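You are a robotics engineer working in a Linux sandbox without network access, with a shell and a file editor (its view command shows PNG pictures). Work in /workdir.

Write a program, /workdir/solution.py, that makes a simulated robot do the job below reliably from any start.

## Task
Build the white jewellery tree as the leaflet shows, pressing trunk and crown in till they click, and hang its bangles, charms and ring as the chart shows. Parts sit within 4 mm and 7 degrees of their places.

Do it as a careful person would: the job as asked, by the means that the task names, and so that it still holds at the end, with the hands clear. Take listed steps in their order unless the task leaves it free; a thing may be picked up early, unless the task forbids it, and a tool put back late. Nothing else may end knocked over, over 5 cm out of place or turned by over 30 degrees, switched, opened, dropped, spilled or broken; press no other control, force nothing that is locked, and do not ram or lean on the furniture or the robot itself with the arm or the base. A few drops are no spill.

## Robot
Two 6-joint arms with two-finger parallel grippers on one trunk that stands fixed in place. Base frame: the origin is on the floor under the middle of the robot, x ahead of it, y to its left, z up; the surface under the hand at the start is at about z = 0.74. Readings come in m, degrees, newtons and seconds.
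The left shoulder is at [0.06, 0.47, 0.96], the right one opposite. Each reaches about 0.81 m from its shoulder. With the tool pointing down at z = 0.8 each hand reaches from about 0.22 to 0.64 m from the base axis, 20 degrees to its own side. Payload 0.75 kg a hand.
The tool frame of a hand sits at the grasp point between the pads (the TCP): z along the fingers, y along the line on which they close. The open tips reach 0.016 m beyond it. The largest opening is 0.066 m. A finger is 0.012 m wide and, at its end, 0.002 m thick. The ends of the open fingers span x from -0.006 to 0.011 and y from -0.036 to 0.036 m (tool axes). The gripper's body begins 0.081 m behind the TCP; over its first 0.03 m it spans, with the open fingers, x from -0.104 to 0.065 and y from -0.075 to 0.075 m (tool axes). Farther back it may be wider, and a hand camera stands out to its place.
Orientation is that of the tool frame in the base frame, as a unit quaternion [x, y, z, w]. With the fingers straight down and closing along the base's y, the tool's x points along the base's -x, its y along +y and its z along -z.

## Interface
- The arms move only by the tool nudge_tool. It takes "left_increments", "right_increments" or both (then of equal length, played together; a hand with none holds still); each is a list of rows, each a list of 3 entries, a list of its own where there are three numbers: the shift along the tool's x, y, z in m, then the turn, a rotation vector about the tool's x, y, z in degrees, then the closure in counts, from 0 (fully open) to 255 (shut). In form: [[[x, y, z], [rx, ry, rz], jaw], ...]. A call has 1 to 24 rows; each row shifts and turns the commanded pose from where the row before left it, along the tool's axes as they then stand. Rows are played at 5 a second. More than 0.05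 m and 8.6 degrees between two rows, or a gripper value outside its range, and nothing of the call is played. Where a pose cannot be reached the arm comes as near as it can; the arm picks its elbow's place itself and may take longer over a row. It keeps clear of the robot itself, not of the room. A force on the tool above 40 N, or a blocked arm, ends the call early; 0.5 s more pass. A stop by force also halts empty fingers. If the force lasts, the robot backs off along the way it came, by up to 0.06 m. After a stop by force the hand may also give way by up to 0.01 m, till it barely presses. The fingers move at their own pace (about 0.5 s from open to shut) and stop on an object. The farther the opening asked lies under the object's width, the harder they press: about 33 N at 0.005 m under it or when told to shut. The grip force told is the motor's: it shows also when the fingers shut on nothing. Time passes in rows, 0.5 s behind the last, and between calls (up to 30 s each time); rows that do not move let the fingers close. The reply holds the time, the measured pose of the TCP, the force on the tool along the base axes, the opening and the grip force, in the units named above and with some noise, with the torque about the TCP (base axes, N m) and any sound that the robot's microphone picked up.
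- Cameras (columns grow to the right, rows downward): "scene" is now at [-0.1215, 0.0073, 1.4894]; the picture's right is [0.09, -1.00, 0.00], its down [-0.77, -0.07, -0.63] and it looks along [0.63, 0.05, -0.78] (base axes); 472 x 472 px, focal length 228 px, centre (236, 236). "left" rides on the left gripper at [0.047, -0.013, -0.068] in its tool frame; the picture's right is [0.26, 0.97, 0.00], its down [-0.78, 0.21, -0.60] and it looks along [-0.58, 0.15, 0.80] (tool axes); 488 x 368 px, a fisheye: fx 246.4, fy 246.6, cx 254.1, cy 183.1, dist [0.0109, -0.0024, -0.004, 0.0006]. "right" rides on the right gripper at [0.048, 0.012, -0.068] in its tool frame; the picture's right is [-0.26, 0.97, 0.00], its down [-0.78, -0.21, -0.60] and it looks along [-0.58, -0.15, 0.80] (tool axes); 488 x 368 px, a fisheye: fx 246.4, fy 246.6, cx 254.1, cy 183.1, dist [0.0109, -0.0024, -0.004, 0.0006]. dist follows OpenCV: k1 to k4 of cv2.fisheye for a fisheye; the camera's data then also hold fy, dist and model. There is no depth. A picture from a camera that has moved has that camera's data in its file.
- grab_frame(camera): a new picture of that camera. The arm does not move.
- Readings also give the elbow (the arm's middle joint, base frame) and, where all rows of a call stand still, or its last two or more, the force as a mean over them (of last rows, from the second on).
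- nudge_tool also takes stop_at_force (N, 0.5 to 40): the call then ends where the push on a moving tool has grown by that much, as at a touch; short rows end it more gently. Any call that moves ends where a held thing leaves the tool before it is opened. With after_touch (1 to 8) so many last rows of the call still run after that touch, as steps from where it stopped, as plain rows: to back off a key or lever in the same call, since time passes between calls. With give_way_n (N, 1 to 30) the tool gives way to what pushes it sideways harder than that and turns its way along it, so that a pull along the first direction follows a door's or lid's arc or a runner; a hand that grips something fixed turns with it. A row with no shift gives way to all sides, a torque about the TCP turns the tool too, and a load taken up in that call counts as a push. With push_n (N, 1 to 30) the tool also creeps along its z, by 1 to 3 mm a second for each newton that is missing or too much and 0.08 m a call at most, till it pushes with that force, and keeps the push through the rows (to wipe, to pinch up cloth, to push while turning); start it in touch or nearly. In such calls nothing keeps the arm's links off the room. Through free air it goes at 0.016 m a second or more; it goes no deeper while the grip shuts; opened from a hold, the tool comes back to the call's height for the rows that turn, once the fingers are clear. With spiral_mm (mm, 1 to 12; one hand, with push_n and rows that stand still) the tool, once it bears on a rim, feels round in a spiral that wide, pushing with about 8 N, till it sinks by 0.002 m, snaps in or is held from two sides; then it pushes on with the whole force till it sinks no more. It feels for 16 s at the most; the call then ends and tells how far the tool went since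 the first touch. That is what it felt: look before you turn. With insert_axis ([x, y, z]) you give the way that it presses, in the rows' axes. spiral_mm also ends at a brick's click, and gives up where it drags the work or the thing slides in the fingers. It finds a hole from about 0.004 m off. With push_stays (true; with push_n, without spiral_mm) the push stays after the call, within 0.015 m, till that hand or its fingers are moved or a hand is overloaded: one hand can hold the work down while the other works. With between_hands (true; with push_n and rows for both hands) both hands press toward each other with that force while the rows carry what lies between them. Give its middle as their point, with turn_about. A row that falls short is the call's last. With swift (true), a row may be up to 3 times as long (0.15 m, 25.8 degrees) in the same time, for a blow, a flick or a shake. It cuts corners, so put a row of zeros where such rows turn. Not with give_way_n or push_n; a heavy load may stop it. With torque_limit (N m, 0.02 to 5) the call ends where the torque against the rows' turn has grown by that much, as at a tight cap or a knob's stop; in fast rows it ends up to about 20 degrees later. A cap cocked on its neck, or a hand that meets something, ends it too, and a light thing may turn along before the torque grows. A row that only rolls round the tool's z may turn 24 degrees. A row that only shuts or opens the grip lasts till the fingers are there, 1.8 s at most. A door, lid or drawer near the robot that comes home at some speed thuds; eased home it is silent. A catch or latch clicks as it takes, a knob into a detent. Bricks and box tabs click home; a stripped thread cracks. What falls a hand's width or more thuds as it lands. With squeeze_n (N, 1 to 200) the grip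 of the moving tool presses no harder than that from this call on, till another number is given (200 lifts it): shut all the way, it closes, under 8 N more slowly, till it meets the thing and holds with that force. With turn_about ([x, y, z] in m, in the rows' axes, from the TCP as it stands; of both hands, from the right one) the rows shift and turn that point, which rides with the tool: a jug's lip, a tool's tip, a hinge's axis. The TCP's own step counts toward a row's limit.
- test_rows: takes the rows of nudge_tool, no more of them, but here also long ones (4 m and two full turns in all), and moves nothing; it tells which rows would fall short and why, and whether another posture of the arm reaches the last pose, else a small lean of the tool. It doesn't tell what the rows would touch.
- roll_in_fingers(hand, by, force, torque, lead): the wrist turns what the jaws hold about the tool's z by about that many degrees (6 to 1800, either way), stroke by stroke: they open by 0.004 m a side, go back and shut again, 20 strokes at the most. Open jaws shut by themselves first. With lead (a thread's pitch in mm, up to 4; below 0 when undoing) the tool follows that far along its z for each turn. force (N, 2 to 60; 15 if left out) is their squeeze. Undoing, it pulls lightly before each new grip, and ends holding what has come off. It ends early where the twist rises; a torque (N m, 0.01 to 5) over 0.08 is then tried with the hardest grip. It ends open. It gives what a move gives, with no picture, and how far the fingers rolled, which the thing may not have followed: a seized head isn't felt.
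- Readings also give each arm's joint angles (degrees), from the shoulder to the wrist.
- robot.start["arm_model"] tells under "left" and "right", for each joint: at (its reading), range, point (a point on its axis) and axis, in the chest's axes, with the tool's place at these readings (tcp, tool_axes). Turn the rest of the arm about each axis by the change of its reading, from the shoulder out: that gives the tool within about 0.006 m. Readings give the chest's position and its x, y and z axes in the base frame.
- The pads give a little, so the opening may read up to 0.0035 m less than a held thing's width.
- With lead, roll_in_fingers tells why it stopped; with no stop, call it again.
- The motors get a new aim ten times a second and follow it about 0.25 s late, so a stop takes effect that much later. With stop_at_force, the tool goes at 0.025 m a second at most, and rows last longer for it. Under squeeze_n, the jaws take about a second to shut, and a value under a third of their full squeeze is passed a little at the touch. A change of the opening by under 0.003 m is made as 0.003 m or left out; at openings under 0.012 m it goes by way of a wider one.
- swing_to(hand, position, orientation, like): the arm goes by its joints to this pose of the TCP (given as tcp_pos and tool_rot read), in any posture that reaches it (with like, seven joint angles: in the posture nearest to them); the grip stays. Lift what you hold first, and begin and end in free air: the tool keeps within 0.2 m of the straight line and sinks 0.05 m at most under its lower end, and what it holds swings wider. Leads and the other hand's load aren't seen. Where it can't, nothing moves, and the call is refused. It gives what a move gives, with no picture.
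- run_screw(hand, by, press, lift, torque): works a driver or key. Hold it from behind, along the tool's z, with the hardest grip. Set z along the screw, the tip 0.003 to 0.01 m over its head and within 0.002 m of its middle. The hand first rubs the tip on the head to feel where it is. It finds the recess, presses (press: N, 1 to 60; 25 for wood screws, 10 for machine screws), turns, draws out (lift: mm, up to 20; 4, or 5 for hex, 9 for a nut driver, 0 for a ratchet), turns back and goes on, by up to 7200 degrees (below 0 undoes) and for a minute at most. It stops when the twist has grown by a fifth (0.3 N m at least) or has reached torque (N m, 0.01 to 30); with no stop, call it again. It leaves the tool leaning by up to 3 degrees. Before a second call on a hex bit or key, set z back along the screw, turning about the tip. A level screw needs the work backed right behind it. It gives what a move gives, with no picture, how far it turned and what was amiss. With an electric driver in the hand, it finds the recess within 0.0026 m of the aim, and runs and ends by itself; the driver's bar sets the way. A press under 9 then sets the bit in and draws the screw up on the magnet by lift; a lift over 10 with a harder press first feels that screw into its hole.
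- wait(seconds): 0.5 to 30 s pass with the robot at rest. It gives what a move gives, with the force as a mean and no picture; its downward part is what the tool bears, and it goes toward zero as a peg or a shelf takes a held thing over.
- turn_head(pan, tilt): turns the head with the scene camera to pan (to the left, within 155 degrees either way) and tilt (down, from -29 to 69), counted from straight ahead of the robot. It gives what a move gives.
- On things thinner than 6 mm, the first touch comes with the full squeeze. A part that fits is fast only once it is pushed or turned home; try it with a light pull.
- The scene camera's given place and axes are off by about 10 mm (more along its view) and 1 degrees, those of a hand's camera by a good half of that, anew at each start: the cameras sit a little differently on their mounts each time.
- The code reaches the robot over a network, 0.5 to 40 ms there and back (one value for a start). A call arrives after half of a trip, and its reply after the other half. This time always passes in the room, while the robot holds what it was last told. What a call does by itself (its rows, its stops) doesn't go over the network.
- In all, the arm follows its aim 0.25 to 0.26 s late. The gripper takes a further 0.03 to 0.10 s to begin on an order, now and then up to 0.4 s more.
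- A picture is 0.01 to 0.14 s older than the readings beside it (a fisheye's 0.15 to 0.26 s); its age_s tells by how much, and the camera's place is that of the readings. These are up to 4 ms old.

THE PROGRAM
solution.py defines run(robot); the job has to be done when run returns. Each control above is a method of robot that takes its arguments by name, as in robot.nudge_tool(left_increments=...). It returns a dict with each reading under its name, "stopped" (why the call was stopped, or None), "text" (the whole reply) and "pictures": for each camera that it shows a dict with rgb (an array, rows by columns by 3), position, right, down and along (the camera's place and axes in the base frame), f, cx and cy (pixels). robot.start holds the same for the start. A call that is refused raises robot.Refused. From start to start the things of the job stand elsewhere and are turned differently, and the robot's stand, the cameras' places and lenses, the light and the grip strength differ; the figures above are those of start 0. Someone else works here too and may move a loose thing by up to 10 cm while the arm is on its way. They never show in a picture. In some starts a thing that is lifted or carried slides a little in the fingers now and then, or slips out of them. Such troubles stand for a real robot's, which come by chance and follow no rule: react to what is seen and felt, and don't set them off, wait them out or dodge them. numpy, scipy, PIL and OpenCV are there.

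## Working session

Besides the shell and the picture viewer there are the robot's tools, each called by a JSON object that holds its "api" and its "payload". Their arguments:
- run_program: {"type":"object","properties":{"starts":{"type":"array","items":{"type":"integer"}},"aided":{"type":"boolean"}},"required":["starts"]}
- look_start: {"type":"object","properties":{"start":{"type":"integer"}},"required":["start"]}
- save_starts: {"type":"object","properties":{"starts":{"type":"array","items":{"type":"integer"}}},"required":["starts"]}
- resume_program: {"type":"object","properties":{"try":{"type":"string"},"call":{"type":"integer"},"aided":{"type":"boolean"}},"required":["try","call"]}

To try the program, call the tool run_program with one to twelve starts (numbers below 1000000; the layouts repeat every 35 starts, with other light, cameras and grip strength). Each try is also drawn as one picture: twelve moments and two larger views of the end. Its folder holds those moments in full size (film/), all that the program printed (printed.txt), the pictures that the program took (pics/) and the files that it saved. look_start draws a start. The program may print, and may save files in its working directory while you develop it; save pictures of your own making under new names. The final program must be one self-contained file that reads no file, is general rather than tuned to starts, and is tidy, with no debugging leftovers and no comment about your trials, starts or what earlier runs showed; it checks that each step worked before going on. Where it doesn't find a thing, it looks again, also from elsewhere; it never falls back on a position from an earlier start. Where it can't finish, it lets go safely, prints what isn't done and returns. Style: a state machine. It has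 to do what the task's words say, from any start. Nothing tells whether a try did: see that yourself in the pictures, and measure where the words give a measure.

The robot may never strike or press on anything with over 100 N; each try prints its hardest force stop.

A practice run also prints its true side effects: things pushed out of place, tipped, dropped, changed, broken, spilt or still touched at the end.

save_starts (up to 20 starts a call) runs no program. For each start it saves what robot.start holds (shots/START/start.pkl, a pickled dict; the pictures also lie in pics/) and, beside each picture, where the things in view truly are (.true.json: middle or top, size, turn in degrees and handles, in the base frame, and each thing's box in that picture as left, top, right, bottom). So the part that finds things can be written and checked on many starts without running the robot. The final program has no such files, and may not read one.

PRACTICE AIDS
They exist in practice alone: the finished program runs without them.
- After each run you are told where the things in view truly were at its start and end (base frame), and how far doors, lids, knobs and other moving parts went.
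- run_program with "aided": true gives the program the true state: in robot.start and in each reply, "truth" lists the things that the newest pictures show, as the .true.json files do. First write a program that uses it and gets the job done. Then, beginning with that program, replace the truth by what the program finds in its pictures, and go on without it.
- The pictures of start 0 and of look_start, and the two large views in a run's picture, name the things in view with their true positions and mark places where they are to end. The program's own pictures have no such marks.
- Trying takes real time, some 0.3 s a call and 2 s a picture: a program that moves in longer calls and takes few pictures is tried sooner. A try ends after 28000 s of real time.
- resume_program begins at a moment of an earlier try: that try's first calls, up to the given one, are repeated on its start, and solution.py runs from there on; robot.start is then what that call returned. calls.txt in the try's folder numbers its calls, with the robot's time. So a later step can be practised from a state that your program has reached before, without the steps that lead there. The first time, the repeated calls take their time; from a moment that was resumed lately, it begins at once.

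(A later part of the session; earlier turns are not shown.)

```bash
cd /workdir && cat src/vision.py src/shapes.py
```

```text
# ---------------------------------------------------------------- pictures

HUES = {GOLD: (41, 9, 0.5), RED: (353, 9, 0.55), ORANGE: (18, 7, 0.62), YELLOW: (46, 9, 0.58),
        GREEN: (130, 22, 0.35), TEAL: (176, 14, 0.4), BLUE: (214, 12, 0.52), PURPLE: (312, 22, 0.35)}


def likeness(rgb, material):
    """How much white-balanced colours look like a material (0 to 1)."""
    if material == ANY:
        return np.ones(rgb.shape[:-1], np.float32)
    r, g, b = np.moveaxis(rgb + 6, -1, 0)
    value = (r + g + b) / 3 - 6
    if material == DARK:
        return ramp(value, 90, 55)
    if material in HUES:
        hue, spread, least = HUES[material]
        hsv = cv2.cvtColor(np.float32(rgb + 2).reshape(-1, 1, 3), cv2.COLOR_RGB2HSV).reshape(rgb.shape)
        return (ramp(np.abs((hsv[..., 0] - hue + 180) % 360 - 180), 1.6 * spread, 0.8 * spread)
                * ramp(hsv[..., 1], least - 0.1, least + 0.05) * ramp(hsv[..., 2], 15, 35))
    warmth, plain = np.log(r / b), ramp(np.abs(np.log(g * g / (r * b))), 0.3, 0.15)
    if material == WOOD:
        return plain * ramp(warmth, 0.12, 0.3)
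    if material == SILVER:
        return plain * ramp(warmth, 0.5, 0.3) * ramp(warmth, -0.25, -0.1)
    return plain * ramp(warmth, 0.30, 0.17) * ramp(warmth, -0.2, -0.08) * ramp(value, 35, 60)


def sample_image(image, uv):
    shape = uv.shape[:-1]
    flat = uv.reshape(-1, 2).astype(np.float32)
    width = 512
    padded = np.zeros((len(flat) // width + 1) * width * 2, np.float32).reshape(-1, 2)
    padded[:len(flat)] = flat
    got = cv2.remap(image, padded.reshape(-1, width, 2), None, cv2.INTER_LINEAR,
                    borderMode=cv2.BORDER_REPLICATE)
    return got.reshape((-1,) + image.shape[2:])[:len(flat)].reshape(shape + image.shape[2:])


class View:
    """One picture, its lens and the frame of its camera."""

    def __init__(self, picture, node=None, balance=(1, 1, 1)):
        self.raw = np.asarray(picture["rgb"], np.uint8)
        self.focal = np.array([picture["f"], picture.get("fy", picture["f"])], float)
        self.centre = np.array([picture["cx"], picture["cy"]], float) - 0.5
        self.dist = np.array(picture["dist"], float) if picture.get("model") == "fisheye" else None
        self.told = pose(picture["position"], frame(picture["along"], picture["right"]))
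        self.node = node or Node(self.told)
        self.size = np.array(self.raw.shape[1::-1])
        self.clear = np.zeros(self.raw.shape[:2], np.uint8)
        self.clear[2:-2, 2:-2] = 1
        if self.dist is not None:
            v, u = np.indices(self.clear.shape)
            self.clear[np.hypot(u - self.centre[0], v - self.centre[1]) > 1.02 * self.focal[0]] = 0
        self.depth = 9 * np.float32(self.clear)
        self.set_balance(balance)

    def set_balance(self, balance):
        self.balance = balance
        self.rgb = cv2.GaussianBlur(np.float32(self.raw), (0, 0), 0.6) * np.float32(balance)
        self._oriented, self._tints = {}, {}

    @property
    def eye(self):
        return self.node.T[:3, 3]

    def tint(self, material):
        if material not in self._tints:
            self._tints[material] = likeness(self.rgb, material)
        return self._tints[material]

    def cover(self, corners):
        """Note that the convex hull of some points of the robot blocks the view."""
        local = apply(inv(self.node.T), corners)
        a, b = np.triu_indices(len(local), 1)
        s = np.linspace(0, 1, 9)[:, None, None]
        local = (local[a] + s * (local[b] - local[a])).reshape(-1, 3)
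        local = local[local[:, 2] > 0.1 * norm(local, axis=1)]
        if len(local) > 2:
            rim = unit(local[cv2.convexHull(np.float32(local[:, :2] / local[:, 2:]), returnPoints=False)[:, 0]])
            rim = np.swapaxes(rim + s * (np.roll(rim, -1, 0) - rim), 0, 1).reshape(-1, 3)
            mask, polygon = np.zeros_like(self.clear), [np.int32(np.rint(self.pixels(rim)))]
            cv2.polylines(cv2.fillPoly(mask, polygon, 1), polygon, True, 1, 5)
            self.depth[mask > 0] = np.minimum(self.depth[mask > 0], np.median(norm(local, axis=1)) - 0.03)

    def pixels(self, local):
        """Picture places of points given in the camera's frame."""
        if self.dist is None:
            return local[..., :2] / np.maximum(local[..., 2:], 1e-3) * self.focal + self.centre
        r = np.hypot(local[..., 0], local[..., 1]) + 1e-12
        a = np.arctan2(r, local[..., 2])
        s, k = np.minimum(a * a, 1.7), self.dist
        bent = a * (1 + s * (k[0] + s * (k[1] + s * (k[2] + s * k[3]))))
        return local[..., :2] * (bent / r)[..., None] * self.focal + self.centre

    def project(self, points):
        return self.pixels(apply(inv(self.node.T), points))

    def cells(self, uv):
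        """Row and column indices of picture places, held within the picture."""
        at = np.clip(np.rint(uv), 0, self.size - 1).astype(np.intp)
        return at[..., 1], at[..., 0]

    def shows(self, uv, distance):
        """Whether the view is free of the robot at these places, as far as a distance."""
        return self.depth[self.cells(uv)] > distance

    def sees(self, points, farthest):
        distance = norm(points - self.eye, axis=-1)
        return self.shows(self.project(points), distance) & (distance < farthest)

    def oriented(self, blur):
        """Nearness to an edge, for each of eight directions of its normal."""
        if blur not in self._oriented:
            level = np.log(self.rgb + 25)
            gx, gy = cv2.Sobel(level, -1, 1, 0) / 8, cv2.Sobel(level, -1, 0, 1) / 8
            maps = []
            for turn in np.arange(8) * np.pi / 8:
                c, s = np.float32(np.cos(turn)), np.float32(np.sin(turn))
                across, along = gx * c + gy * s, gy * c - gx * s
                e = np.maximum(np.sqrt(dot(across, across)) - 1.5 * np.sqrt(dot(along, along)) - 0.01, 0)
                e = e / (e + 0.08) * (self.depth > 0.1)
                if blur > 1:
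                    e = cv2.dilate(e, np.ones((3, 3), np.uint8), iterations=int(blur) // 2)
                maps.append(cv2.GaussianBlur(e, (0, 0), 0.6 * blur))
            self._oriented[blur] = np.array(maps)
        return self._oriented[blur]


class Outline:
    """The samples of one body's outline that one view should show."""

    def __init__(self, view, body, occluders):
        self.view, self.body = view, body
        camera = view.node.T
        relative = inv(camera) @ body.T
        rows, R = body.shape.samples, relative[:3, :3].T
        centre, tangent, radius = apply(relative, rows[:, 0:3]), rows[:, 3:6] @ R, rows[:, 12]
        aside = cross(tangent, centre)
        reach = norm(aside, axis=1) + 1e-9
        aside /= reach[:, None]
        sine = np.clip(np.abs(radius) / reach, 0, 0.9)
        point = (centre + aside * (radius * np.sqrt(1 - sine ** 2))[:, None]
                 + cross(tangent, aside) * (np.abs(radius) * sine)[:, None])
        out = rows[:, 6:9] @ R + aside * np.sign(radius)[:, None]
        uv, distance = view.pixels(point), norm(point, axis=1)
        facing = dot(rows[:, 9:12] @ R, point) / distance
        keep = (view.shows(uv, distance) & (point[:, 2] > 0.005) & (sine < 0.8)
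                & np.where(rows[:, 15], facing * dot(out, point) < 0, facing <= -0.1 * norm(rows[:, 9:12], axis=1)))
        if keep.any():
            keep[keep] = ~hidden(camera[:3, 3], apply(camera, point[keep]), occluders)
        rows, point, tangent, out = rows[keep], point[keep], tangent[keep], out[keep]
        self.index, self.uv, self.distance = np.flatnonzero(keep), uv[keep], distance[keep]
        self.points = apply(camera, point)
        slope = (view.pixels(point[:, None] + 1e-6 * np.eye(3)) - self.uv[:, None]) / 1e-6
        run = np.einsum("ni,nij->nj", tangent, slope)
        self.normal = unit(run[:, ::-1] * [1, -1])
        self.normal *= np.where(np.einsum("ni,nij,nj->n", out, slope, self.normal) < 0, -1, 1)[:, None]
        self.gradient = np.einsum("nij,nj->ni", slope, self.normal) @ camera[:3, :3].T
        self.weight = np.minimum(norm(run, axis=1) * rows[:, 13] / 5, 1)
        self.material = rows[:, 14].astype(int)

    def find_edges(self, reach, most=4):
        """Offsets (px) and merits of the likeliest edges along each sample's normal."""
        view, steps = self.view, np.arange(-reach - 1.5, reach + 1.6, 0.5)
        line = self.uv[:, None] + steps[:, None] * self.normal[:, None]
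        beside = (self.normal[:, ::-1] * [1, -1])[:, None]
        colour = sample_image(view.rgb, np.array([line - beside, line, line + beside])).mean(0)
        change = norm(colour[:, 2:] - colour[:, :-2], axis=2)
        before, here, after = change[:, :-2], change[:, 1:-1], change[:, 2:]
        contrast = np.maximum(here - 1.5, 0) / (colour[:, 2:-2].mean(2) + 25)
        inside, fitting = colour[:, np.maximum(np.arange(len(steps) - 4) - 1, 0)], np.zeros_like(here)
        for material in np.unique(self.material):
            fitting[self.material == material] = likeness(inside[self.material == material], material)
        peak = (here >= before) & (here > after) & view.shows(line[:, 2:-2], self.distance[:, None])
        merit = peak * contrast ** 2 / (contrast ** 2 + 0.07 ** 2) * (0.15 + 0.85 * fitting)
        place = steps[2:-2] + 0.25 * (before - after) / np.minimum(before - 2 * here + after, -1e-6)
        best, self.filled = np.argsort(-merit, axis=1)[:, :most], fitting[:, fitting.shape[1] // 2]
        self.merit = np.take_along_axis(merit, best, 1)
        self.offset = np.clip(np.take_along_axis(place, best, 1), -reach - 2, reach + 2)
        return self

    def slopes(self, node):
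        """How the samples move along their normals as the node moves in its own axes."""
        sign = (node in self.body.lineage()) - (node in self.view.node.lineage())
        if not sign:
            return np.zeros((len(self.uv), 6))
        T = node.T
        return sign * np.hstack([self.gradient @ T[:3, :3],
                                 cross(self.points - T[:3, 3], self.gradient) @ T[:3, :3]])

    def support(self, within=1.0):
        """For each sample, how well an edge bears it out (0 to 1)."""
        return (self.merit * np.exp(-0.5 * (self.offset / within) ** 2)).max(1)


def assign(offset, merit, moved, spread):
    """Soft choice among each sample's edges: the offset aimed at and the trust in it."""
    share = merit * np.exp(-0.5 * ((offset - moved[:, None]) / spread) ** 2)
    total = share.sum(1)
    return (share * offset).sum(1) / (total + 1e-9), total / (total + 0.15)


def fit(pairs, free, occluders, reaches, start=None, noise=0.7):
    """Move the free nodes till the outlines of (view, body) pairs lie on edges.

    Each node's pose and covariance at the call are its prior; the first may start a
    step away from there. Gives the outlines at the end and the nodes' joint covariance.
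    """
    priors = [inv(node.local if node.expected is None else inv(node.parent.T) @ node.expected) for node in free]
    if start is not None:
        free[0].local = free[0].local @ untwist(start)
    stiffness = np.zeros((6 * len(free),) * 2)
    for k, node in enumerate(free):
        stiffness[6 * k:6 * k + 6, 6 * k:6 * k + 6] = np.linalg.inv(node.cov)
    outlines, normal = [], stiffness
    for reach in reaches:
        outlines = [o.find_edges(reach) for o in (Outline(v, b, occluders) for v, b in pairs) if len(o.uv)]
        if not outlines:
            break
        J = np.vstack([np.hstack([o.slopes(node) for node in free]) for o in outlines])
        offset, merit = np.vstack([o.offset for o in outlines]), np.vstack([o.merit for o in outlines])
        weight = np.concatenate([o.weight for o in outlines])
        pull = stiffness @ np.concatenate([twist(p @ node.local) for p, node in zip(priors, free)])
        step = np.zeros(6 * len(free))
        for spread in np.geomspace(reach / 2, max(0.5, reach / 6), 8):
            aim, trust = assign(offset, merit, J @ step, spread)
            w = weight * trust / max(noise, 0.7 * spread) ** 2
            normal = (J.T * w) @ J + stiffness
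            step = np.linalg.solve(normal, J.T @ (w * aim) - pull)
        for k, node in enumerate(free):
            node.local = node.local @ untwist(step[6 * k:])
        for o, moved in zip(outlines, np.split(J @ step, np.cumsum([len(o.uv) for o in outlines]))):
            o.offset -= moved[:, None]
            o.uv = o.uv + moved[:, None] * o.normal
    return outlines, np.linalg.inv(normal)


def agreement(outlines, body=None, view=None):
    """The share of the outlines that edges bear out, and their weight."""
    chosen = [o for o in outlines if body in (None, o.body) and view in (None, o.view)]
    total = sum(o.weight.sum() for o in chosen)
    return sum((o.weight * o.support()).sum() for o in chosen) / (total + 1e-6), total


def filling(outlines, body=None):
    """The share of the outlines that have the right colour on their inner side."""
    chosen = [o for o in outlines if body in (None, o.body)]
    return sum(o.weight @ o.filled for o in chosen) / (sum(o.weight.sum() for o in chosen) + 1e-6)


def direction_bins(normal):
    return np.rint(np.arctan2(normal[..., 1], normal[..., 0]) * 8 / np.pi).astype(np.intp) % 8


def search(outlines, node, steps, blur):
    """Edge scores of the outlines for each of many small steps of one node."""
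    score = np.zeros(len(steps))
    for o in outlines:
        sign = (node in o.body.lineage()) - (node in o.view.node.lineage())
        if not sign or not len(o.uv):
            continue
        every = max(1, len(o.uv) // 150)
        local = apply(inv(node.T), o.points[::every])
        moved = local + sign * (steps[:, None, :3] + cross(steps[:, None, 3:], local[None]))
        cells = o.view.cells(o.view.pixels(apply(inv(o.view.node.T) @ node.T, moved)))
        score += every * o.view.oriented(blur)[(direction_bins(o.normal[::every]),) + cells] @ o.weight[::every]
    return score


# ------------------------------------------------------------ shape models

(ANY, WHITE, WOOD, DARK, SILVER, GOLD, RED, ORANGE, YELLOW, GREEN, TEAL, BLUE, PURPLE) = range(13)


class Shape:
    """Solids (rods, tubes, boxes) and samples of the outlines that they show. Built in mm.

    A sample holds its place, tangent, outward direction, the normal of its face, a signed
    radius (on the outline of a rod), its spacing, the material inside, and whether it shows
    only against the background. The beads are spheres that fill the rods and tubes.
    """

    def __init__(self, material=WHITE, spacing=2.5):
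        self.material, self.spacing = material, spacing
        self.samples = np.zeros((0, 16))
        self.rods = np.zeros((0, 9))
        self.boxes = np.zeros((0, 6))
        self.beads = np.zeros((0, 4))

    def _sample(self, places, tangent, spacing, out=0, face=0, radius=0, material=None, rim=False):
        rows = np.zeros((len(places), 16))
        rows[:, 0:3], rows[:, 3:6], rows[:, 6:9], rows[:, 9:12] = places / 1e3, tangent, out, face
        rows[:, 12], rows[:, 13], rows[:, 15] = radius / 1e3, spacing / 1e3, rim
        rows[:, 14] = self.material if material is None else material
        self.samples = np.vstack([self.samples, rows])

    def _along(self, a, b):
        n = max(2, int(min(norm(b - a) / self.spacing + 0.437, 60)))
        return (np.arange(n) + 0.5) / n, norm(b - a) / n

    def fill(self, places, radii):
        self.beads = np.vstack([self.beads, np.c_[places, radii * np.ones(len(places))] / 1e3])

    def line(self, a, b, out, face=0, material=None, rim=False):
        a, b = np.array(a, float), np.array(b, float)
        s, spacing = self._along(a, b)
        self._sample(a + s[:, None] * (b - a), unit(b - a), spacing, out, face, material=material, rim=rim)

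    def circle(self, centre, radius, face=0, outward=1, rim=False, count=20):
        """A circle about z; with outward -1 it is the mouth of a bore."""
        out = compass(count)
        self._sample(centre + radius * out, cross(EZ, out), 2 * np.pi * radius / count,
                     outward * out, face, rim=rim)

    def rod(self, a, b, ra, rb=None, flat_ends=False):
        a, b, rb = np.array(a, float), np.array(b, float), ra if rb is None else rb
        self.rods = np.vstack([self.rods, np.r_[a, b, ra, rb, 0] / 1e3])
        s, spacing = self._along(a, b)
        for side in (1, -1):
            self._sample(a + s[:, None] * (b - a), unit(b - a), spacing, radius=side * (ra + s * (rb - ra)))
        inset = min(0.5, 0.6 * ra / norm(b - a)) if flat_ends else 0
        s = np.linspace(inset, 1 - inset, 2 + int(norm(b - a) / max(ra, 4)))
        self.fill(a + s[:, None] * (b - a), ra + s * (rb - ra))

    def drum(self, low, high, ra, rb):
        """An upright rod with flat ends."""
        self.rod(low * EZ, high * EZ, ra, rb, flat_ends=True)
        self.circle(low * EZ, ra)
        self.circle(high * EZ, rb)

    def ball(self, centre, radius):
        turn = np.arange(6)[:, None] * 2.4
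        height = (np.arange(6)[:, None] + 0.5) / 6
        tangents = np.hstack([np.sqrt(1 - height ** 2) * np.hstack([np.cos(turn), np.sin(turn)]), height])
        for side in (1, -1):
            self._sample(np.tile(np.array(centre, float), (6, 1)), tangents, 0.8 * radius, radius=side * radius)
        self.fill([centre], radius)

    def limb(self, points, *radii):
        """A chain of rods with a round tip; its girth runs through the given radii."""
        radii = np.interp(np.linspace(0, 1, len(points)), np.linspace(0, 1, len(radii)), radii)
        for k in range(len(points) - 1):
            self.rod(points[k], points[k + 1], radii[k], radii[k + 1])
        self.ball(points[-1], radii[-1])

    def band(self, outer, inner, width):
        """A short tube about z."""
        self.rods = np.vstack([self.rods, np.r_[-width / 2 * EZ, width / 2 * EZ, outer, outer, inner] / 1e3])
        wall = (outer - inner) / 2
        for side in (1, -1):
            self._sample(np.outer([-0.3, 0, 0.3], width * EZ), EZ, width / 3, radius=side * outer)
            for radius, outward in ((outer, 1), (inner, -1)):
                self.circle(side * width / 2 * EZ, radius, side * EZ, outward, True, 24 + int(outer))
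        for z in (wall - width / 2, 0, width / 2 - wall):
            self.fill(compass(int(1.3 * outer)) * (inner + wall) + z * EZ, wall + 0.3)

    def peg(self, half_x, half_y, length):
        """A square-cut wooden peg under the origin."""
        self.block(0, 0, half_x, half_y, -length, 0, ANY, top=False)
        self.outline((0, 0, -length), half_x, half_y, material=ANY, face=-EZ)
        self.fill(np.outer([half_x - length, -half_x], EZ), half_y)

    def outline(self, centre, half_x, half_y, yaw=0.0, outward=1, material=None, face=EZ):
        """A level rectangle; with outward -1 it is the mouth of a hole."""
        R = rot(EZ * rad(yaw))
        for u, v, hu, hv in ((R[:, 0], R[:, 1], half_x, half_y), (R[:, 1], R[:, 0], half_y, half_x)):
            for side in (1, -1):
                middle = np.array(centre) + side * hu * u
                self.line(middle - hv * v, middle + hv * v, outward * side * u, face, material)

    def box(self, x, y, half_x, half_y, low, high):
        self.boxes = np.vstack([self.boxes, np.r_[x, y, (low + high) / 2, half_x, half_y, (high - low) / 2] / 1e3])

    def block(self, x, y, half_x, half_y, low, high, material=None, top=True, sides=True):
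        self.box(x, y, half_x, half_y, low, high)
        if top:
            self.outline((x, y, high), half_x, half_y, material=material)
        for u, v, hu, hv in ((EX, EY, half_x, half_y), (EY, EX, half_y, half_x)) if sides else ():
            for side in (1, -1):
                middle = np.array([x, y, low]) + side * hu * u
                self.line(middle - hv * v, middle + hv * v, -EZ, side * u, material)
                for end in (1, -1):
                    corner = middle + end * hv * v
                    self.line(corner, corner + EZ * (high - low), end * v, side * u, material)


def compass(count):
    """Level directions, evenly spread."""
    turn = np.arange(count)[:, None] * 2 * np.pi / count
    return np.cos(turn) * EX + np.sin(turn) * EY


class Node:
    """A frame whose pose in its parent is known to within a covariance; it may carry a shape.

    A fit is drawn toward the expected pose, where one is given, else toward the present one.
    """

    def __init__(self, local, shape=None, parent=None):
        self.local, self.shape, self.parent = local.copy(), shape, parent
        self.cov = self.expected = None

    @property
    def T(self):
        return self.local if self.parent is None else self.parent.T @ self.local

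    @property
    def beads(self):
        return np.c_[apply(self.T, self.shape.beads[:, :3]), self.shape.beads[:, 3]]

    @property
    def middle(self):
        return apply(self.T, self.shape.beads[:, :3].mean(0))

    def doubt(self, mm, degrees):
        self.cov = np.diag(np.r_[np.ones(3) * mm / 1e3, rad(np.ones(3) * degrees)] ** 2 + 1e-12)
        return self

    def loosen(self, mm, degrees, about=None):
        """Add to the doubt a shift along, and a turn about, the axes of some pose."""
        about = pose(self.shape.beads[:, :3].mean(0)) if about is None else inv(self.T) @ about
        R = about[:3, :3]
        spread = np.block([[R, cross(about[:3, 3], R.T).T], [0 * R, R]]) * np.r_[np.ones(3) * mm / 1e3, rad(np.ones(3) * degrees)]
        self.cov = self.cov + spread @ spread.T

    def attach(self, parent):
        self.local = self.T if parent is None else inv(parent.T) @ self.T
        self.parent = parent

    def lineage(self):
        return [self] + (self.parent.lineage() if self.parent else [])


def hidden(eye, points, bodies, shrink=0.0004):
    """Which of the points lie behind a solid of the bodies, seen from the eye."""
    out = np.zeros(len(points), bool)
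    for body in bodies:
        back = inv(body.T)
        o = apply(back, eye)
        d = (points - eye) @ back[:3, :3].T
        rods, boxes = body.shape.rods, body.shape.boxes
        dd = dot(d, d)[:, None]
        if len(rods):
            centre, axis = (rods[:, 0:3] + rods[:, 3:6]) / 2 - o, rods[:, 3:6] - rods[:, 0:3]
            half = norm(axis, axis=1) / 2
            i, k = np.nonzero(dot(centre, centre) - (d @ centre.T) ** 2 / dd < half ** 2 + rods[:, 6:8].max(1) ** 2)
            if len(i):
                axis, c, ray, h = axis[k] / (2 * half[k, None]), centre[k], d[i], half[k] - shrink
                h0, dh = -dot(c, axis), dot(ray, axis) + 1e-12
                t1, t2 = (-h - h0) / dh, (h - h0) / dh
                low, high = np.maximum(np.minimum(t1, t2), 0), np.minimum(np.maximum(t1, t2), 1)
                p0, dp = -c - h0[:, None] * axis, ray - dh[:, None] * axis
                t = np.clip(-dot(p0, dp) / (dot(dp, dp) + 1e-12), low, high)
                radius = rods[k, 6] + (rods[k, 7] - rods[k, 6]) * (0.5 + (h0 + t * dh) / (2 * half[k]))
                widest = np.maximum(norm(p0 + low[:, None] * dp, axis=1), norm(p0 + high[:, None] * dp, axis=1))
                out[i[(low < high) & (norm(p0 + t[:, None] * dp, axis=1) < radius - shrink)
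                      & (widest > rods[k, 8] + shrink)]] = True
        if len(boxes):
            centre, half = boxes[:, :3] - o, boxes[:, 3:] - shrink
            i, k = np.nonzero(dot(centre, centre) - (d @ centre.T) ** 2 / dd < dot(half, half))
            t1, t2 = (centre[k] - half[k]) / (d[i] + 1e-12), (centre[k] + half[k]) / (d[i] + 1e-12)
            low, high = np.minimum(t1, t2).max(1), np.maximum(t1, t2).min(1)
            out[i[np.maximum(low, 0) < np.minimum(high, 1)]] = True
    return out


# ------------------------------------------------------------- the gripper

def prism(profile):
    """Corners (m) of a solid given as (x, z, lowest y, highest y) in mm."""
    return np.array([(x, y, z) for x, z, low, high in profile for y in (low, high)]) / 1e3


FINGER = prism([(-2.6, 15.5, 0, 2), (8.8, 15.5, 0, 2), (-21.5, -38, 5.4, 26), (19.5, -38, 5.4, 26)])
KNUCKLE = prism([(x, z, 5.4, 27) for x, z in
                 ((-22, -38), (18, -38), (24, -41.5), (27.5, -48), (27.5, -56), (22, -82), (-28, -82), (-28, -52))])
RAIL = prism([(x, z, -y, y) for x in (-28, 20) for z, y in ((-81, 75), (-103, 75), (-128, 52))])
HOUSING = prism([(x, z, -40, 40) for x in (-32, 28) for z in (-100, -165)])
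BRACKET = prism([(x, z, -23, 23) for x, z in ((-30, -112), (-101, -93), (-112, -117), (-73, -137), (-30, -137))])
LENS_BOX = prism([(x, z, 2, 27) for x, z in ((24, -100), (66, -90), (66, -74), (52, -62), (40, -66))])
MOUNT = {"left": pose([0.0474, -0.0126, -0.0673], rot(rad([-31.156, -23.98, 72.45]))),
         "right": pose([0.0474, 0.0125, -0.0677], rot(rad([-25.70, -33.38, 100.82])))}
FINGER_TIP, PAD_MIDDLE, FULL_OPENING = 0.0155, 0.003, 0.066
PINCH = np.array([PAD_MIDDLE, 0, 0.01])


def finger_shape(side):
    """The outline that a finger shows to its hand's camera."""
    shape, flip = Shape(DARK, 2), np.array([1, side, 1])
    shape.line(flip * (6.9, -0.1, 15), flip * (-1.4, -0.1, 15), EZ, -side * EY)
    shape.line(flip * (-1.4, -0.1, 15), flip * (-25.6, 6.7, -51), unit(flip * (-1, -1, 0)))
    back = flip * np.array([(8.5, 1.9, 15), (11.7, 8.8, -1), (14.6, 15.7, -16), (17.1, 21.6, -29)])
    knuckle = [flip * (15.3 + 11.8 * np.sin(a), 26.5, -50.5 + 11.8 * np.cos(a)) for a in rad(np.arange(30, 110, 15))]
    for points, out in ((back, unit(flip)), (knuckle, side * EY)):
        for a, b in itertools.pairwise(points):
            shape.line(a, b, out)
    return shape


def skin(corners, spacing):
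    """Points spread over the hull of some corners."""
    weights = np.array([(a, b, 24 - a - b) for a in range(25) for b in range(25 - a)]) / 24
    points = np.vstack([weights @ corners[face] for face in ConvexHull(corners).simplices])
    kept, distance = list(corners), cKDTree(corners).query(points)[0]
    while distance.max() > spacing:
        kept.append(points[distance.argmax()])
        distance = np.minimum(distance, norm(points - kept[-1], axis=1))
    return np.array(kept)


class Gripper:
    """The gripper's bulk in the tool frame: convex pieces, and points on them."""

    def __init__(self, hand):
        flip = np.array([1, -1, 1])
        pieces = [(FINGER, 1, 0), (FINGER * flip, -1, 0), (KNUCKLE, 1, 1), (KNUCKLE * flip, -1, 1),
                  (RAIL, 0, 3), (HOUSING, 0, 4), (BRACKET, 0, 4), (LENS_BOX * [1, SIDE[hand], 1], 0, 3)]
        self.corners = [(corners, slide) for corners, slide, _ in pieces]
        planes, points = [], []
        for corners, slide, margin in pieces:
            faces = np.unique(ConvexHull(corners).equations.round(6), axis=0)
            planes.append(np.c_[faces[:, :3], faces[:, 3] - margin / 1e3, -faces[:, 1] * slide / 2])
            spread = skin(corners, 0.007 if margin == 0 else 0.014)
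            points.append(np.c_[spread, np.tile([margin / 1e3, slide / 2], (len(spread), 1))])
        self.starts = np.cumsum([0] + [len(p) for p in planes[:-1]])
        self.planes, self.points = np.vstack(planes).astype(np.float32), np.vstack(points)

    def beads(self, opening):
        return self.points[:, :4] + np.outer(self.points[:, 4] * opening, [0, 1, 0, 0])

    def pieces(self, opening):
        return [corners + EY * slide * opening / 2 for corners, slide in self.corners]

    def distance(self, points, opening):
        """A lower bound on the distance of points in the tool frame from the gripper."""
        terms = np.empty((5, len(points)), np.float32)
        terms[:3], terms[3], terms[4] = points.T, 1, opening
        return np.min([(planes @ terms).max(0) for planes in np.split(self.planes, self.starts[1:])], 0)
```

```bash
cd /workdir && cat src/parts.py
```

```text
# ------------------------------------------------------ the kit (sizes in mm)

TABLE = 0.74

# Length, radius, turn of the arms, half sides of the peg and of the socket; long to short.
TRUNKS = ((89.8, 11.0, 24, (4.3, 5.9), (4.12, 5.63)),
          (75.3, 10.27, -26, (3.7, 5.3), (3.59, 4.91)),
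          (60.0, 9.5, 22, (3.2, 4.7), (3.06, 4.26)))
CUP_REACH, CUP_DROP, CROWN_TURN, PEG = 38, 15.5, -31, 14.5
# Each bough's stem, and how far out its dip lies; all boughs are alike from their dips on.
BOUGHS = ((((0, 11.7, 23.1), (0, 31.9, 27.9), (0, 55.6, 29.3)), 79.5),
          (((0, 11.1, 22.4), (0, 24.5, 27.6), (0, 38.1, 29.7)), 61.1),
          (((0, 6.9, 18.0), (0, 18.5, 28.0), (0, 22.4, 29.4)), 45.3))
DIP_HEIGHT = 26.2
BOUGH_END = ((0, -14.4, 0), (0, 14.4, 0), (0, 28.0, 9.1), (-1.8, 36.5, 17.0), (-2.0, 42.7, 24.0), (-1.3, 49.5, 33.0))
TWIGS = (((0.8, 26.1, 7.1), (5.8, 43.4, 9.0), (7.2, 50.6, 12.2)),
         ((-1.2, -53.7, 3.2), (-2.5, -48.7, 11.7), (-4.5, -46.4, 25.5)))
CROWN_ARM = ((0, 31.7), (10.4, 48.1), (18.3, 56.7), (29.7, 64.5), (39.9, 61.9), (56.8, 62.2), (68.5, 71.1), (76.6, 81.0))
CROWN_TWIG = ((2.3, -0.6, 72.7), (-8.7, 4.8, 89.2), (-11.7, 6.7, 99.3))
HEART = ((3.1, -16.4), (9.4, -16.5), (14.0, -19.5), (15.0, -24.7), (12.9, -29.4), (0, -42.0))
SQUARE = ((6.2, -16.8), (13.3, -16.8), (13.3, -43.2), (0, -43.2))
# Place and half side of the wooden holders for the trunks, the crown and the spur.
HOLDERS = ((-115, 130, 15.7), (-115, 20, 15.0), (-115, -85, 14.6), (-105, -205, 14.0), (125, 160, 14.0))
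HOLDER_TOP, MAT_TOP = 26.2, 11
FOOT_PLACE = (55.3, 0, 32.6)
# Width and height of the leaflet and of the chart, and the way that they lean.
SIGNS, SIGN_UP = ((420, 297), (236, 180)), unit([0.48, 0, 0.88])


def tray_shape():
    shape = Shape(WOOD, 5)
    shape.box(0, 0, 160, 370, 0, MAT_TOP)
    shape.outline((0, 0, MAT_TOP), 152.9, 363.0, outward=-1)
    for x, y, half in HOLDERS:
        shape.block(x, y, half, half, MAT_TOP, HOLDER_TOP)
    shape.block(2.6, 215.3, 130.6, 13.0, MAT_TOP, 26.5)
    shape.block(28.4, -267, 33.6, 65.8, MAT_TOP, 22.2)
    shape.block(120.4, -267, 33.4, 65.8, MAT_TOP, 22.0)
    shape.block(-61.8, -322.6, 21.3, 31.2, MAT_TOP, 32.5)
    return shape


def walls_shape():
    shape = Shape()
    shape.box(0, -900, 1500, 190, -700, 1500)
    shape.box(560, 0, 190, 1500, -700, 1500)
    return shape


def stand_shape():
    shape = Shape()
    shape.box(-125, 0, 300, 800, 0, 835)
    shape.box(-200, 0, 200, 250, 0, 1700)
    return shape


def sign_shape(width, height):
    shape = Shape()
    back, _, top = height * SIGN_UP
    for s in np.arange(6) / 6:
        shape.box((1 + s) * back / 2 + 10, 0, (1 - s) * back / 2 + 10, width / 2 + 5, s * top, (s + 1 / 6) * top)
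    return shape


def foot_shape():
    shape = Shape(WHITE, 3)
    shape.block(-15, 0, 60.3, 102.7, -22, 0, sides=False)
    shape.outline((0, 0, 0), 4.78, 6.41, outward=-1)
    shape.outline((-55, 0, 0), 3.65, 3.65, outward=-1)
    return shape


def trunk_shape(length, radius, turn, peg, socket):
    shape = Shape()
    shape.drum(0, length, radius, radius - 0.38)
    shape.outline((0, 0, length), *socket, outward=-1)
    shape.peg(*peg, PEG)
    for side in (1, -1):
        out = side * rot(EZ * rad(turn))[:, 1]
        cup, bend = CUP_REACH * out + (length - CUP_DROP) * EZ, 24.5 * out + (length - 43.3) * EZ
        shape.rod(cup, cup - 19 * EZ, 8.1, flat_ends=True)
        shape.rod(cup - 19 * EZ, cup - 24.2 * EZ, 8.1, 4.9)
        shape.circle(cup, 8.1, EZ)
        shape.outline(cup, 3.55, 3.55, turn, -1)
        shape.rod((length - 51.5) * EZ, bend, 4.92)
        shape.rod(bend, cup - 21.3 * EZ, 4.92)
    return shape


def crown_shape():
    shape = Shape()
    shape.rod((0, 0, 0), (0, 0, 31.7), 8.65, 8.37, flat_ends=True)
    shape.circle(np.zeros(3), 8.65)
    shape.ball((0, 0, 31.7), 8.37)
    shape.limb(np.outer((31.7, 60, 85, 108.5), EZ), 4.02, 3.6, 2.63, 2.53)
    shape.peg(2.9, 4.1, PEG)
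    for turn in (CROWN_TURN, CROWN_TURN + 180):
        side = yawed((0, 0, 0), turn)
        shape.limb(apply(side, np.insert(CROWN_ARM, 0, 0, axis=1)), 3.95, 2.57, 2.03)
        shape.limb(apply(side, CROWN_TWIG), 1.77)
    return shape


def bough_shape(spine, twigs):
    shape = Shape()
    shape.rod((0, 0, 0), spine[0], 7.75, 7.12, flat_ends=True)
    shape.circle(np.zeros(3), 7.75)
    shape.ball(spine[0], 7.12)
    shape.peg(3.27, 3.27, PEG)
    shape.limb(spine, 6.0, 3.93, 3.8, 3.45, 2.95, 3.14, 2.87, 2.69, 2.25, 2.46)
    for twig in twigs:
        shape.limb(twig, 1.62, 1.82)
    return shape


def spur_shape():
    shape = Shape()
    shape.drum(0, 7.3, 11.5, 11.5)
    shape.beads = np.zeros((0, 4))
    shape.fill(7.7 * compass(12) + 3.65 * EZ, 4.1)
    shape.limb(np.outer((7.3, 30, 43.3), EZ), 6.93, 6.25, 3.7)
    shape.peg(3.27, 3.27, PEG)
    return shape


def band_shape(colour, *size):
    shape = Shape(colour)
    shape.band(*size)
    return shape


def charm_shape(metal, plate):
    shape = band_shape(metal, 15.7, 13.8, 3.6)
    shape.box(0, -25, 10, 7, -2, 2)
    outline = np.array(plate + tuple((-x, y) for x, y in plate[-2::-1]))
    for a, b in itertools.pairwise(np.insert(outline, 2, 0, axis=1)):
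        shape.fill(0.88 * np.linspace(a, b, 2 + int(norm(b - a) / 5))[1:] - 3.5 * EY, 2.2)
        for face in (EZ, -EZ):
            shape.line(a + 2.2 * face, b + 2.2 * face, unit(cross(EZ, b - a)), face, ANY, rim=True)
    shape.fill(grid((-5, 0, 5), (-23, -28, -33), [0]), 2.2)
    return shape


# ------------------------------------------------------------------- grasps

GRASP = np.dtype([("T", float, (4, 4)), ("width", float), ("cost", float)])


def pinches(centre, closing, toward, tilts, width, cost, depths=(8, 4)):
    """Tool poses that close along a direction on a place (mm), tilted about that direction."""
    tilt, side, depth = grid(rad(tilts), (1, -1), depths).T[..., None]
    y, z = side * closing, np.cos(tilt) * toward + np.sin(tilt) * cross(closing, toward)
    x = cross(y, z)
    grasps = np.zeros(len(x), GRASP)
    place = np.divide(centre, 1e3) - PAD_MIDDLE * x - (FINGER_TIP - depth / 1e3) * z
    grasps["T"][:, :3], grasps["T"][:, 3, 3] = np.stack([x, y, z, place], -1), 1
    grasps["width"], grasps["cost"] = width / 1e3, cost + 1.5 * (depth[:, 0] != depths[0])
    return grasps


def round_pinches(centre, axis, up, width, cost, depths=(8, 4), step=15):
    """Grasps across a round stretch, from all sides; some of them close exactly level."""
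    level = unit(cross(axis, up + [0, 2e-3, 3e-3]))
    tilts = [tilt for tilt in np.arange(-165, 166, step) if abs(tilt) >= 15]
    return np.concatenate([pinches(centre, rot(axis * turn) @ level, -axis, tilts, width, cost, depths)
                           for turn in rad(np.arange(0, 180, step))])


def rim_pinches(radius, width, cost, depths):
    """Grasps on both faces of a ring's rim."""
    return np.concatenate([pinches(radius * out, EZ, -out, (-40, -20, 0, 20, 40), width, cost, depths)
                           for out in compass(24)])


def wall_pinches(radius, wall, cost):
    """Grasps on the inside and outside of a band's wall."""
    return np.concatenate([pinches(radius * out + 2 * end, out, -end, (-45, -20, 0, 20, 45), wall, cost, (5,))
                           for out in compass(24) for end in (EZ, -EZ)])


def turns_about_z(count, overturned=False):
    turns = [yawed((0, 0, 0), 360 * k / count) for k in range(count)]
    return np.array(turns + [T @ pose(R=rot(np.pi * EX)) for T in turns] * overturned)


def mm(*values):
    return np.array(values, float) / 1e3


class Part(Node):
    """A loose part: how it may be gripped, where the kit keeps it and where it has to go.

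    The seat is its final pose on its support; the way is the list of offsets from there
    (in the support's axes) through which it is brought in.
    """

    symmetries, skews, skew_cost = turns_about_z(1), (0,), 0
    peg, clicks, slack = 0.0, False, 0.001

    def __init__(self, name, shape, slot, support, seat, way):
        super().__init__(np.eye(4), shape)
        self.name, self.slot, self.support, self.seat, self.way = name, slot, support, seat, np.array(way)
        self.found = self.placed = False

    @property
    def goal(self):
        return self.support.T @ self.seat

    def endings(self):
        """The turns against its seat in which the part may be left, and the dislike of each."""
        turns = np.array([pose(R=rot(rad(skew) * EY)) @ self.symmetries for skew in self.skews])
        return turns.reshape(-1, 4, 4), np.repeat(np.square(self.skews) * self.skew_cost, len(self.symmetries))

    @property
    def stands(self):
        """Whether its peg points down, as it does in a socket."""
        return bool(self.peg and self.T[2, 2] > 0.99)

    def nearest_turn(self, T):
        """The one of the equivalent forms of a pose that is nearest to the part's own."""
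        forms = T @ self.symmetries
        return forms[np.einsum("nij,ij->n", forms[:, :3, :3], self.T[:3, :3]).argmax()]


class Trunk(Part):
    symmetries = turns_about_z(2)
    peg, clicks = PEG / 1e3, True

    def __init__(self, name, size, support, height):
        self.length, self.radius, self.turn = TRUNKS[size][:3]
        super().__init__(name, trunk_shape(*TRUNKS[size]), pose(mm(*HOLDERS[size][:2], HOLDER_TOP)),
                         support, pose(mm(0, 0, height)), [mm(0, 0, 26), mm(0, 0, 0)])

    def grasps(self, up):
        return np.concatenate([round_pinches(z * EZ, EZ, up, 2 * self.radius, 0)
                               for z in np.linspace(14, self.length - 10, 4)])


class Crown(Part):
    symmetries = turns_about_z(2)
    peg, clicks = PEG / 1e3, True

    def __init__(self, support):
        super().__init__("crown", crown_shape(), pose(mm(*HOLDERS[3][:2], HOLDER_TOP)),
                         support, pose(mm(0, 0, support.length)), [mm(0, 0, 26), mm(0, 0, 0)])

    def grasps(self, up):
        out = rot(EZ * rad(CROWN_TURN))[:, 1]
        return np.concatenate([round_pinches(z * EZ, EZ, up, width, cost)
                               for z, width, cost in ((13, 16.8, 0), (23, 16.8, 0), (60, 7, 3))]
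                              + [round_pinches(r * out + 62 * EZ, out, up, 5.5, 5) for r in (-48, 48)])


class Bough(Part):
    peg = PEG / 1e3

    def __init__(self, name, size, rank, support, side):
        stem, reach = BOUGHS[size]
        self.dip = np.array([0, reach, DIP_HEIGHT])
        self.spine = np.vstack([12 * EZ, stem, self.dip + BOUGH_END])
        cup = yawed(mm(0, 0, support.length - CUP_DROP), support.turn + 90 * (1 + SIDE[side]))
        super().__init__(name, bough_shape(self.spine, [self.dip + twig for twig in TWIGS[:2 - size]]),
                         pose(mm(-115.4 + 47.2 * rank, 215.8, 27.6), rot(-rad(3.3) * EX)),
                         support, cup @ pose(mm(0, CUP_REACH, 0)), [mm(0, 0, 24), mm(0, 0, 0)])

    def grasps(self, up):
        grasps = [round_pinches(9 * EZ, EZ, up, 14.8, 0, (6, 3), step=7.5)]
        for y, width, cost, step in ((11, 8, 1, 7.5), (18, 7.6, 1, 15), (25, 7.4, 1, 15), (33, 7.0, 1, 15),
                                     (self.dip[1] - 7, 6.2, 1, 15), (self.dip[1] + 7, 6.2, 1, 15), (self.dip[1] + 39, 5, 2, 15)):
            a, b = np.transpose([np.interp([y - 2, y + 2], self.spine[:, 1], values) for values in self.spine.T])
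            grasps.append(round_pinches((a + b) / 2, unit(b - a), up, width, cost, (5,), step))
        return np.concatenate(grasps)


class Spur(Part):
    symmetries = turns_about_z(4)
    peg = PEG / 1e3

    def __init__(self, foot):
        super().__init__("spur", spur_shape(), pose(mm(*HOLDERS[4][:2], HOLDER_TOP)),
                         foot, pose(mm(-55, 0, 0)), [mm(0, 0, 24), mm(0, 0, 0)])

    def grasps(self, up):
        return np.concatenate([round_pinches(z * EZ, EZ, up, width, cost)
                               for z, width, cost in ((4, 23, 3), (22, 13, 0), (29, 12.5, 0), (37, 10, 2))])


class Ring(Part):
    symmetries = turns_about_z(24, overturned=True)

    def __init__(self, spur):
        super().__init__("green ring", band_shape(GREEN, 12.2, 9.25, 9.2), None, spur, pose(mm(0, 0, 12.3)),
                         [mm(0, 0, 52), mm(0, 0, 28), mm(0, 0, 5)])

    def grasps(self, up):
        return np.concatenate([round_pinches(z * EZ, EZ, up, 25, 0, (6, 4)) for z in (-4, 0, 4)]
                              + [rim_pinches(11, 10, 2, (4,))])


class Bangle(Part):
    symmetries, skews, skew_cost = turns_about_z(24, overturned=True), (0, -15, 15, -30, 30), 0.015
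    slack = 0.004

    def __init__(self, name, colour, slot, bough):
        upright = rot(np.pi / 2 * EX)
        super().__init__(name, band_shape(colour, 32.26, 29.54, 11.1), pose(mm(*slot, 43), upright),
                         bough, pose((bough.dip - 26.3 * EZ) / 1e3, upright),
                         [mm(2, 76, 44), mm(2, 42, 42), mm(0, 0, 20), mm(0, 0, 3)])

    def grasps(self, up):
        return np.concatenate([rim_pinches(31, 12, 0, (6,)), wall_pinches(31, 3.2, 1.5)])


class Charm(Part):
    symmetries = np.array([np.eye(4), pose(R=rot(np.pi * EY))])
    skews, skew_cost, slack = (0, -15, 15, -30, 30, -45, 45), 0.005, 0.002

    def __init__(self, name, metal, plate, slot, crown, side):
        arm, upright = yawed((0, 0, 0), CROWN_TURN + 90 * (1 + SIDE[side])), rot(np.pi / 2 * EX)
        super().__init__(name, charm_shape(metal, plate), pose(mm(*slot, 54.5), upright),
                         crown, arm @ pose(mm(0, 48.5, 51), upright),
                         apply(arm, [mm(0, 44, 31), mm(0, 27, 28), mm(0, 13, 15), mm(0, 0, 8), mm(0, 0, 2)]))

    def grasps(self, up):
        return np.concatenate([rim_pinches(14.7, 4.4, 0.5, (4,)),
                               pinches((0, -30, 0), EZ, EY, range(-120, 121, 15), 4.4, 0, (3,))])


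def kit(foot):
    """All the parts in the leaflet's order, each bound for its place on the chart."""
    sizes, trunks = ("long", "medium", "short"), []
    for size, word in enumerate(sizes):
        trunks.append(Trunk(word + " trunk", size, *((trunks[-1], trunks[-1].length) if trunks else (foot, 0))))
    crown, spur = Crown(trunks[-1]), Spur(foot)
    boughs = {(word, side): Bough(f"{word} {side} bough", size, 2 * size + k, trunks[size], side)
              for size, word in enumerate(sizes) for k, side in enumerate(("right", "left"))}
    bangles = [Bangle(name + " bangle", colour, slot, boughs[place]) for name, colour, slot, place in (
        ("teal", TEAL, (120, -267), ("long", "left")), ("purple", PURPLE, (120, -215), ("long", "right")),
        ("yellow", YELLOW, (28, -215), ("medium", "left")), ("red", RED, (120, -319), ("medium", "right")),
        ("orange", ORANGE, (28, -319), ("short", "left")), ("blue", BLUE, (28, -267), ("short", "right")))]
    charms = [Charm("square charm", SILVER, SQUARE, (-62, -345), crown, "left"),
              Charm("heart charm", GOLD, HEART, (-62, -300), crown, "right")]
    return trunks + [crown] + list(boughs.values()) + [spur, Ring(spur)] + bangles + charms
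```

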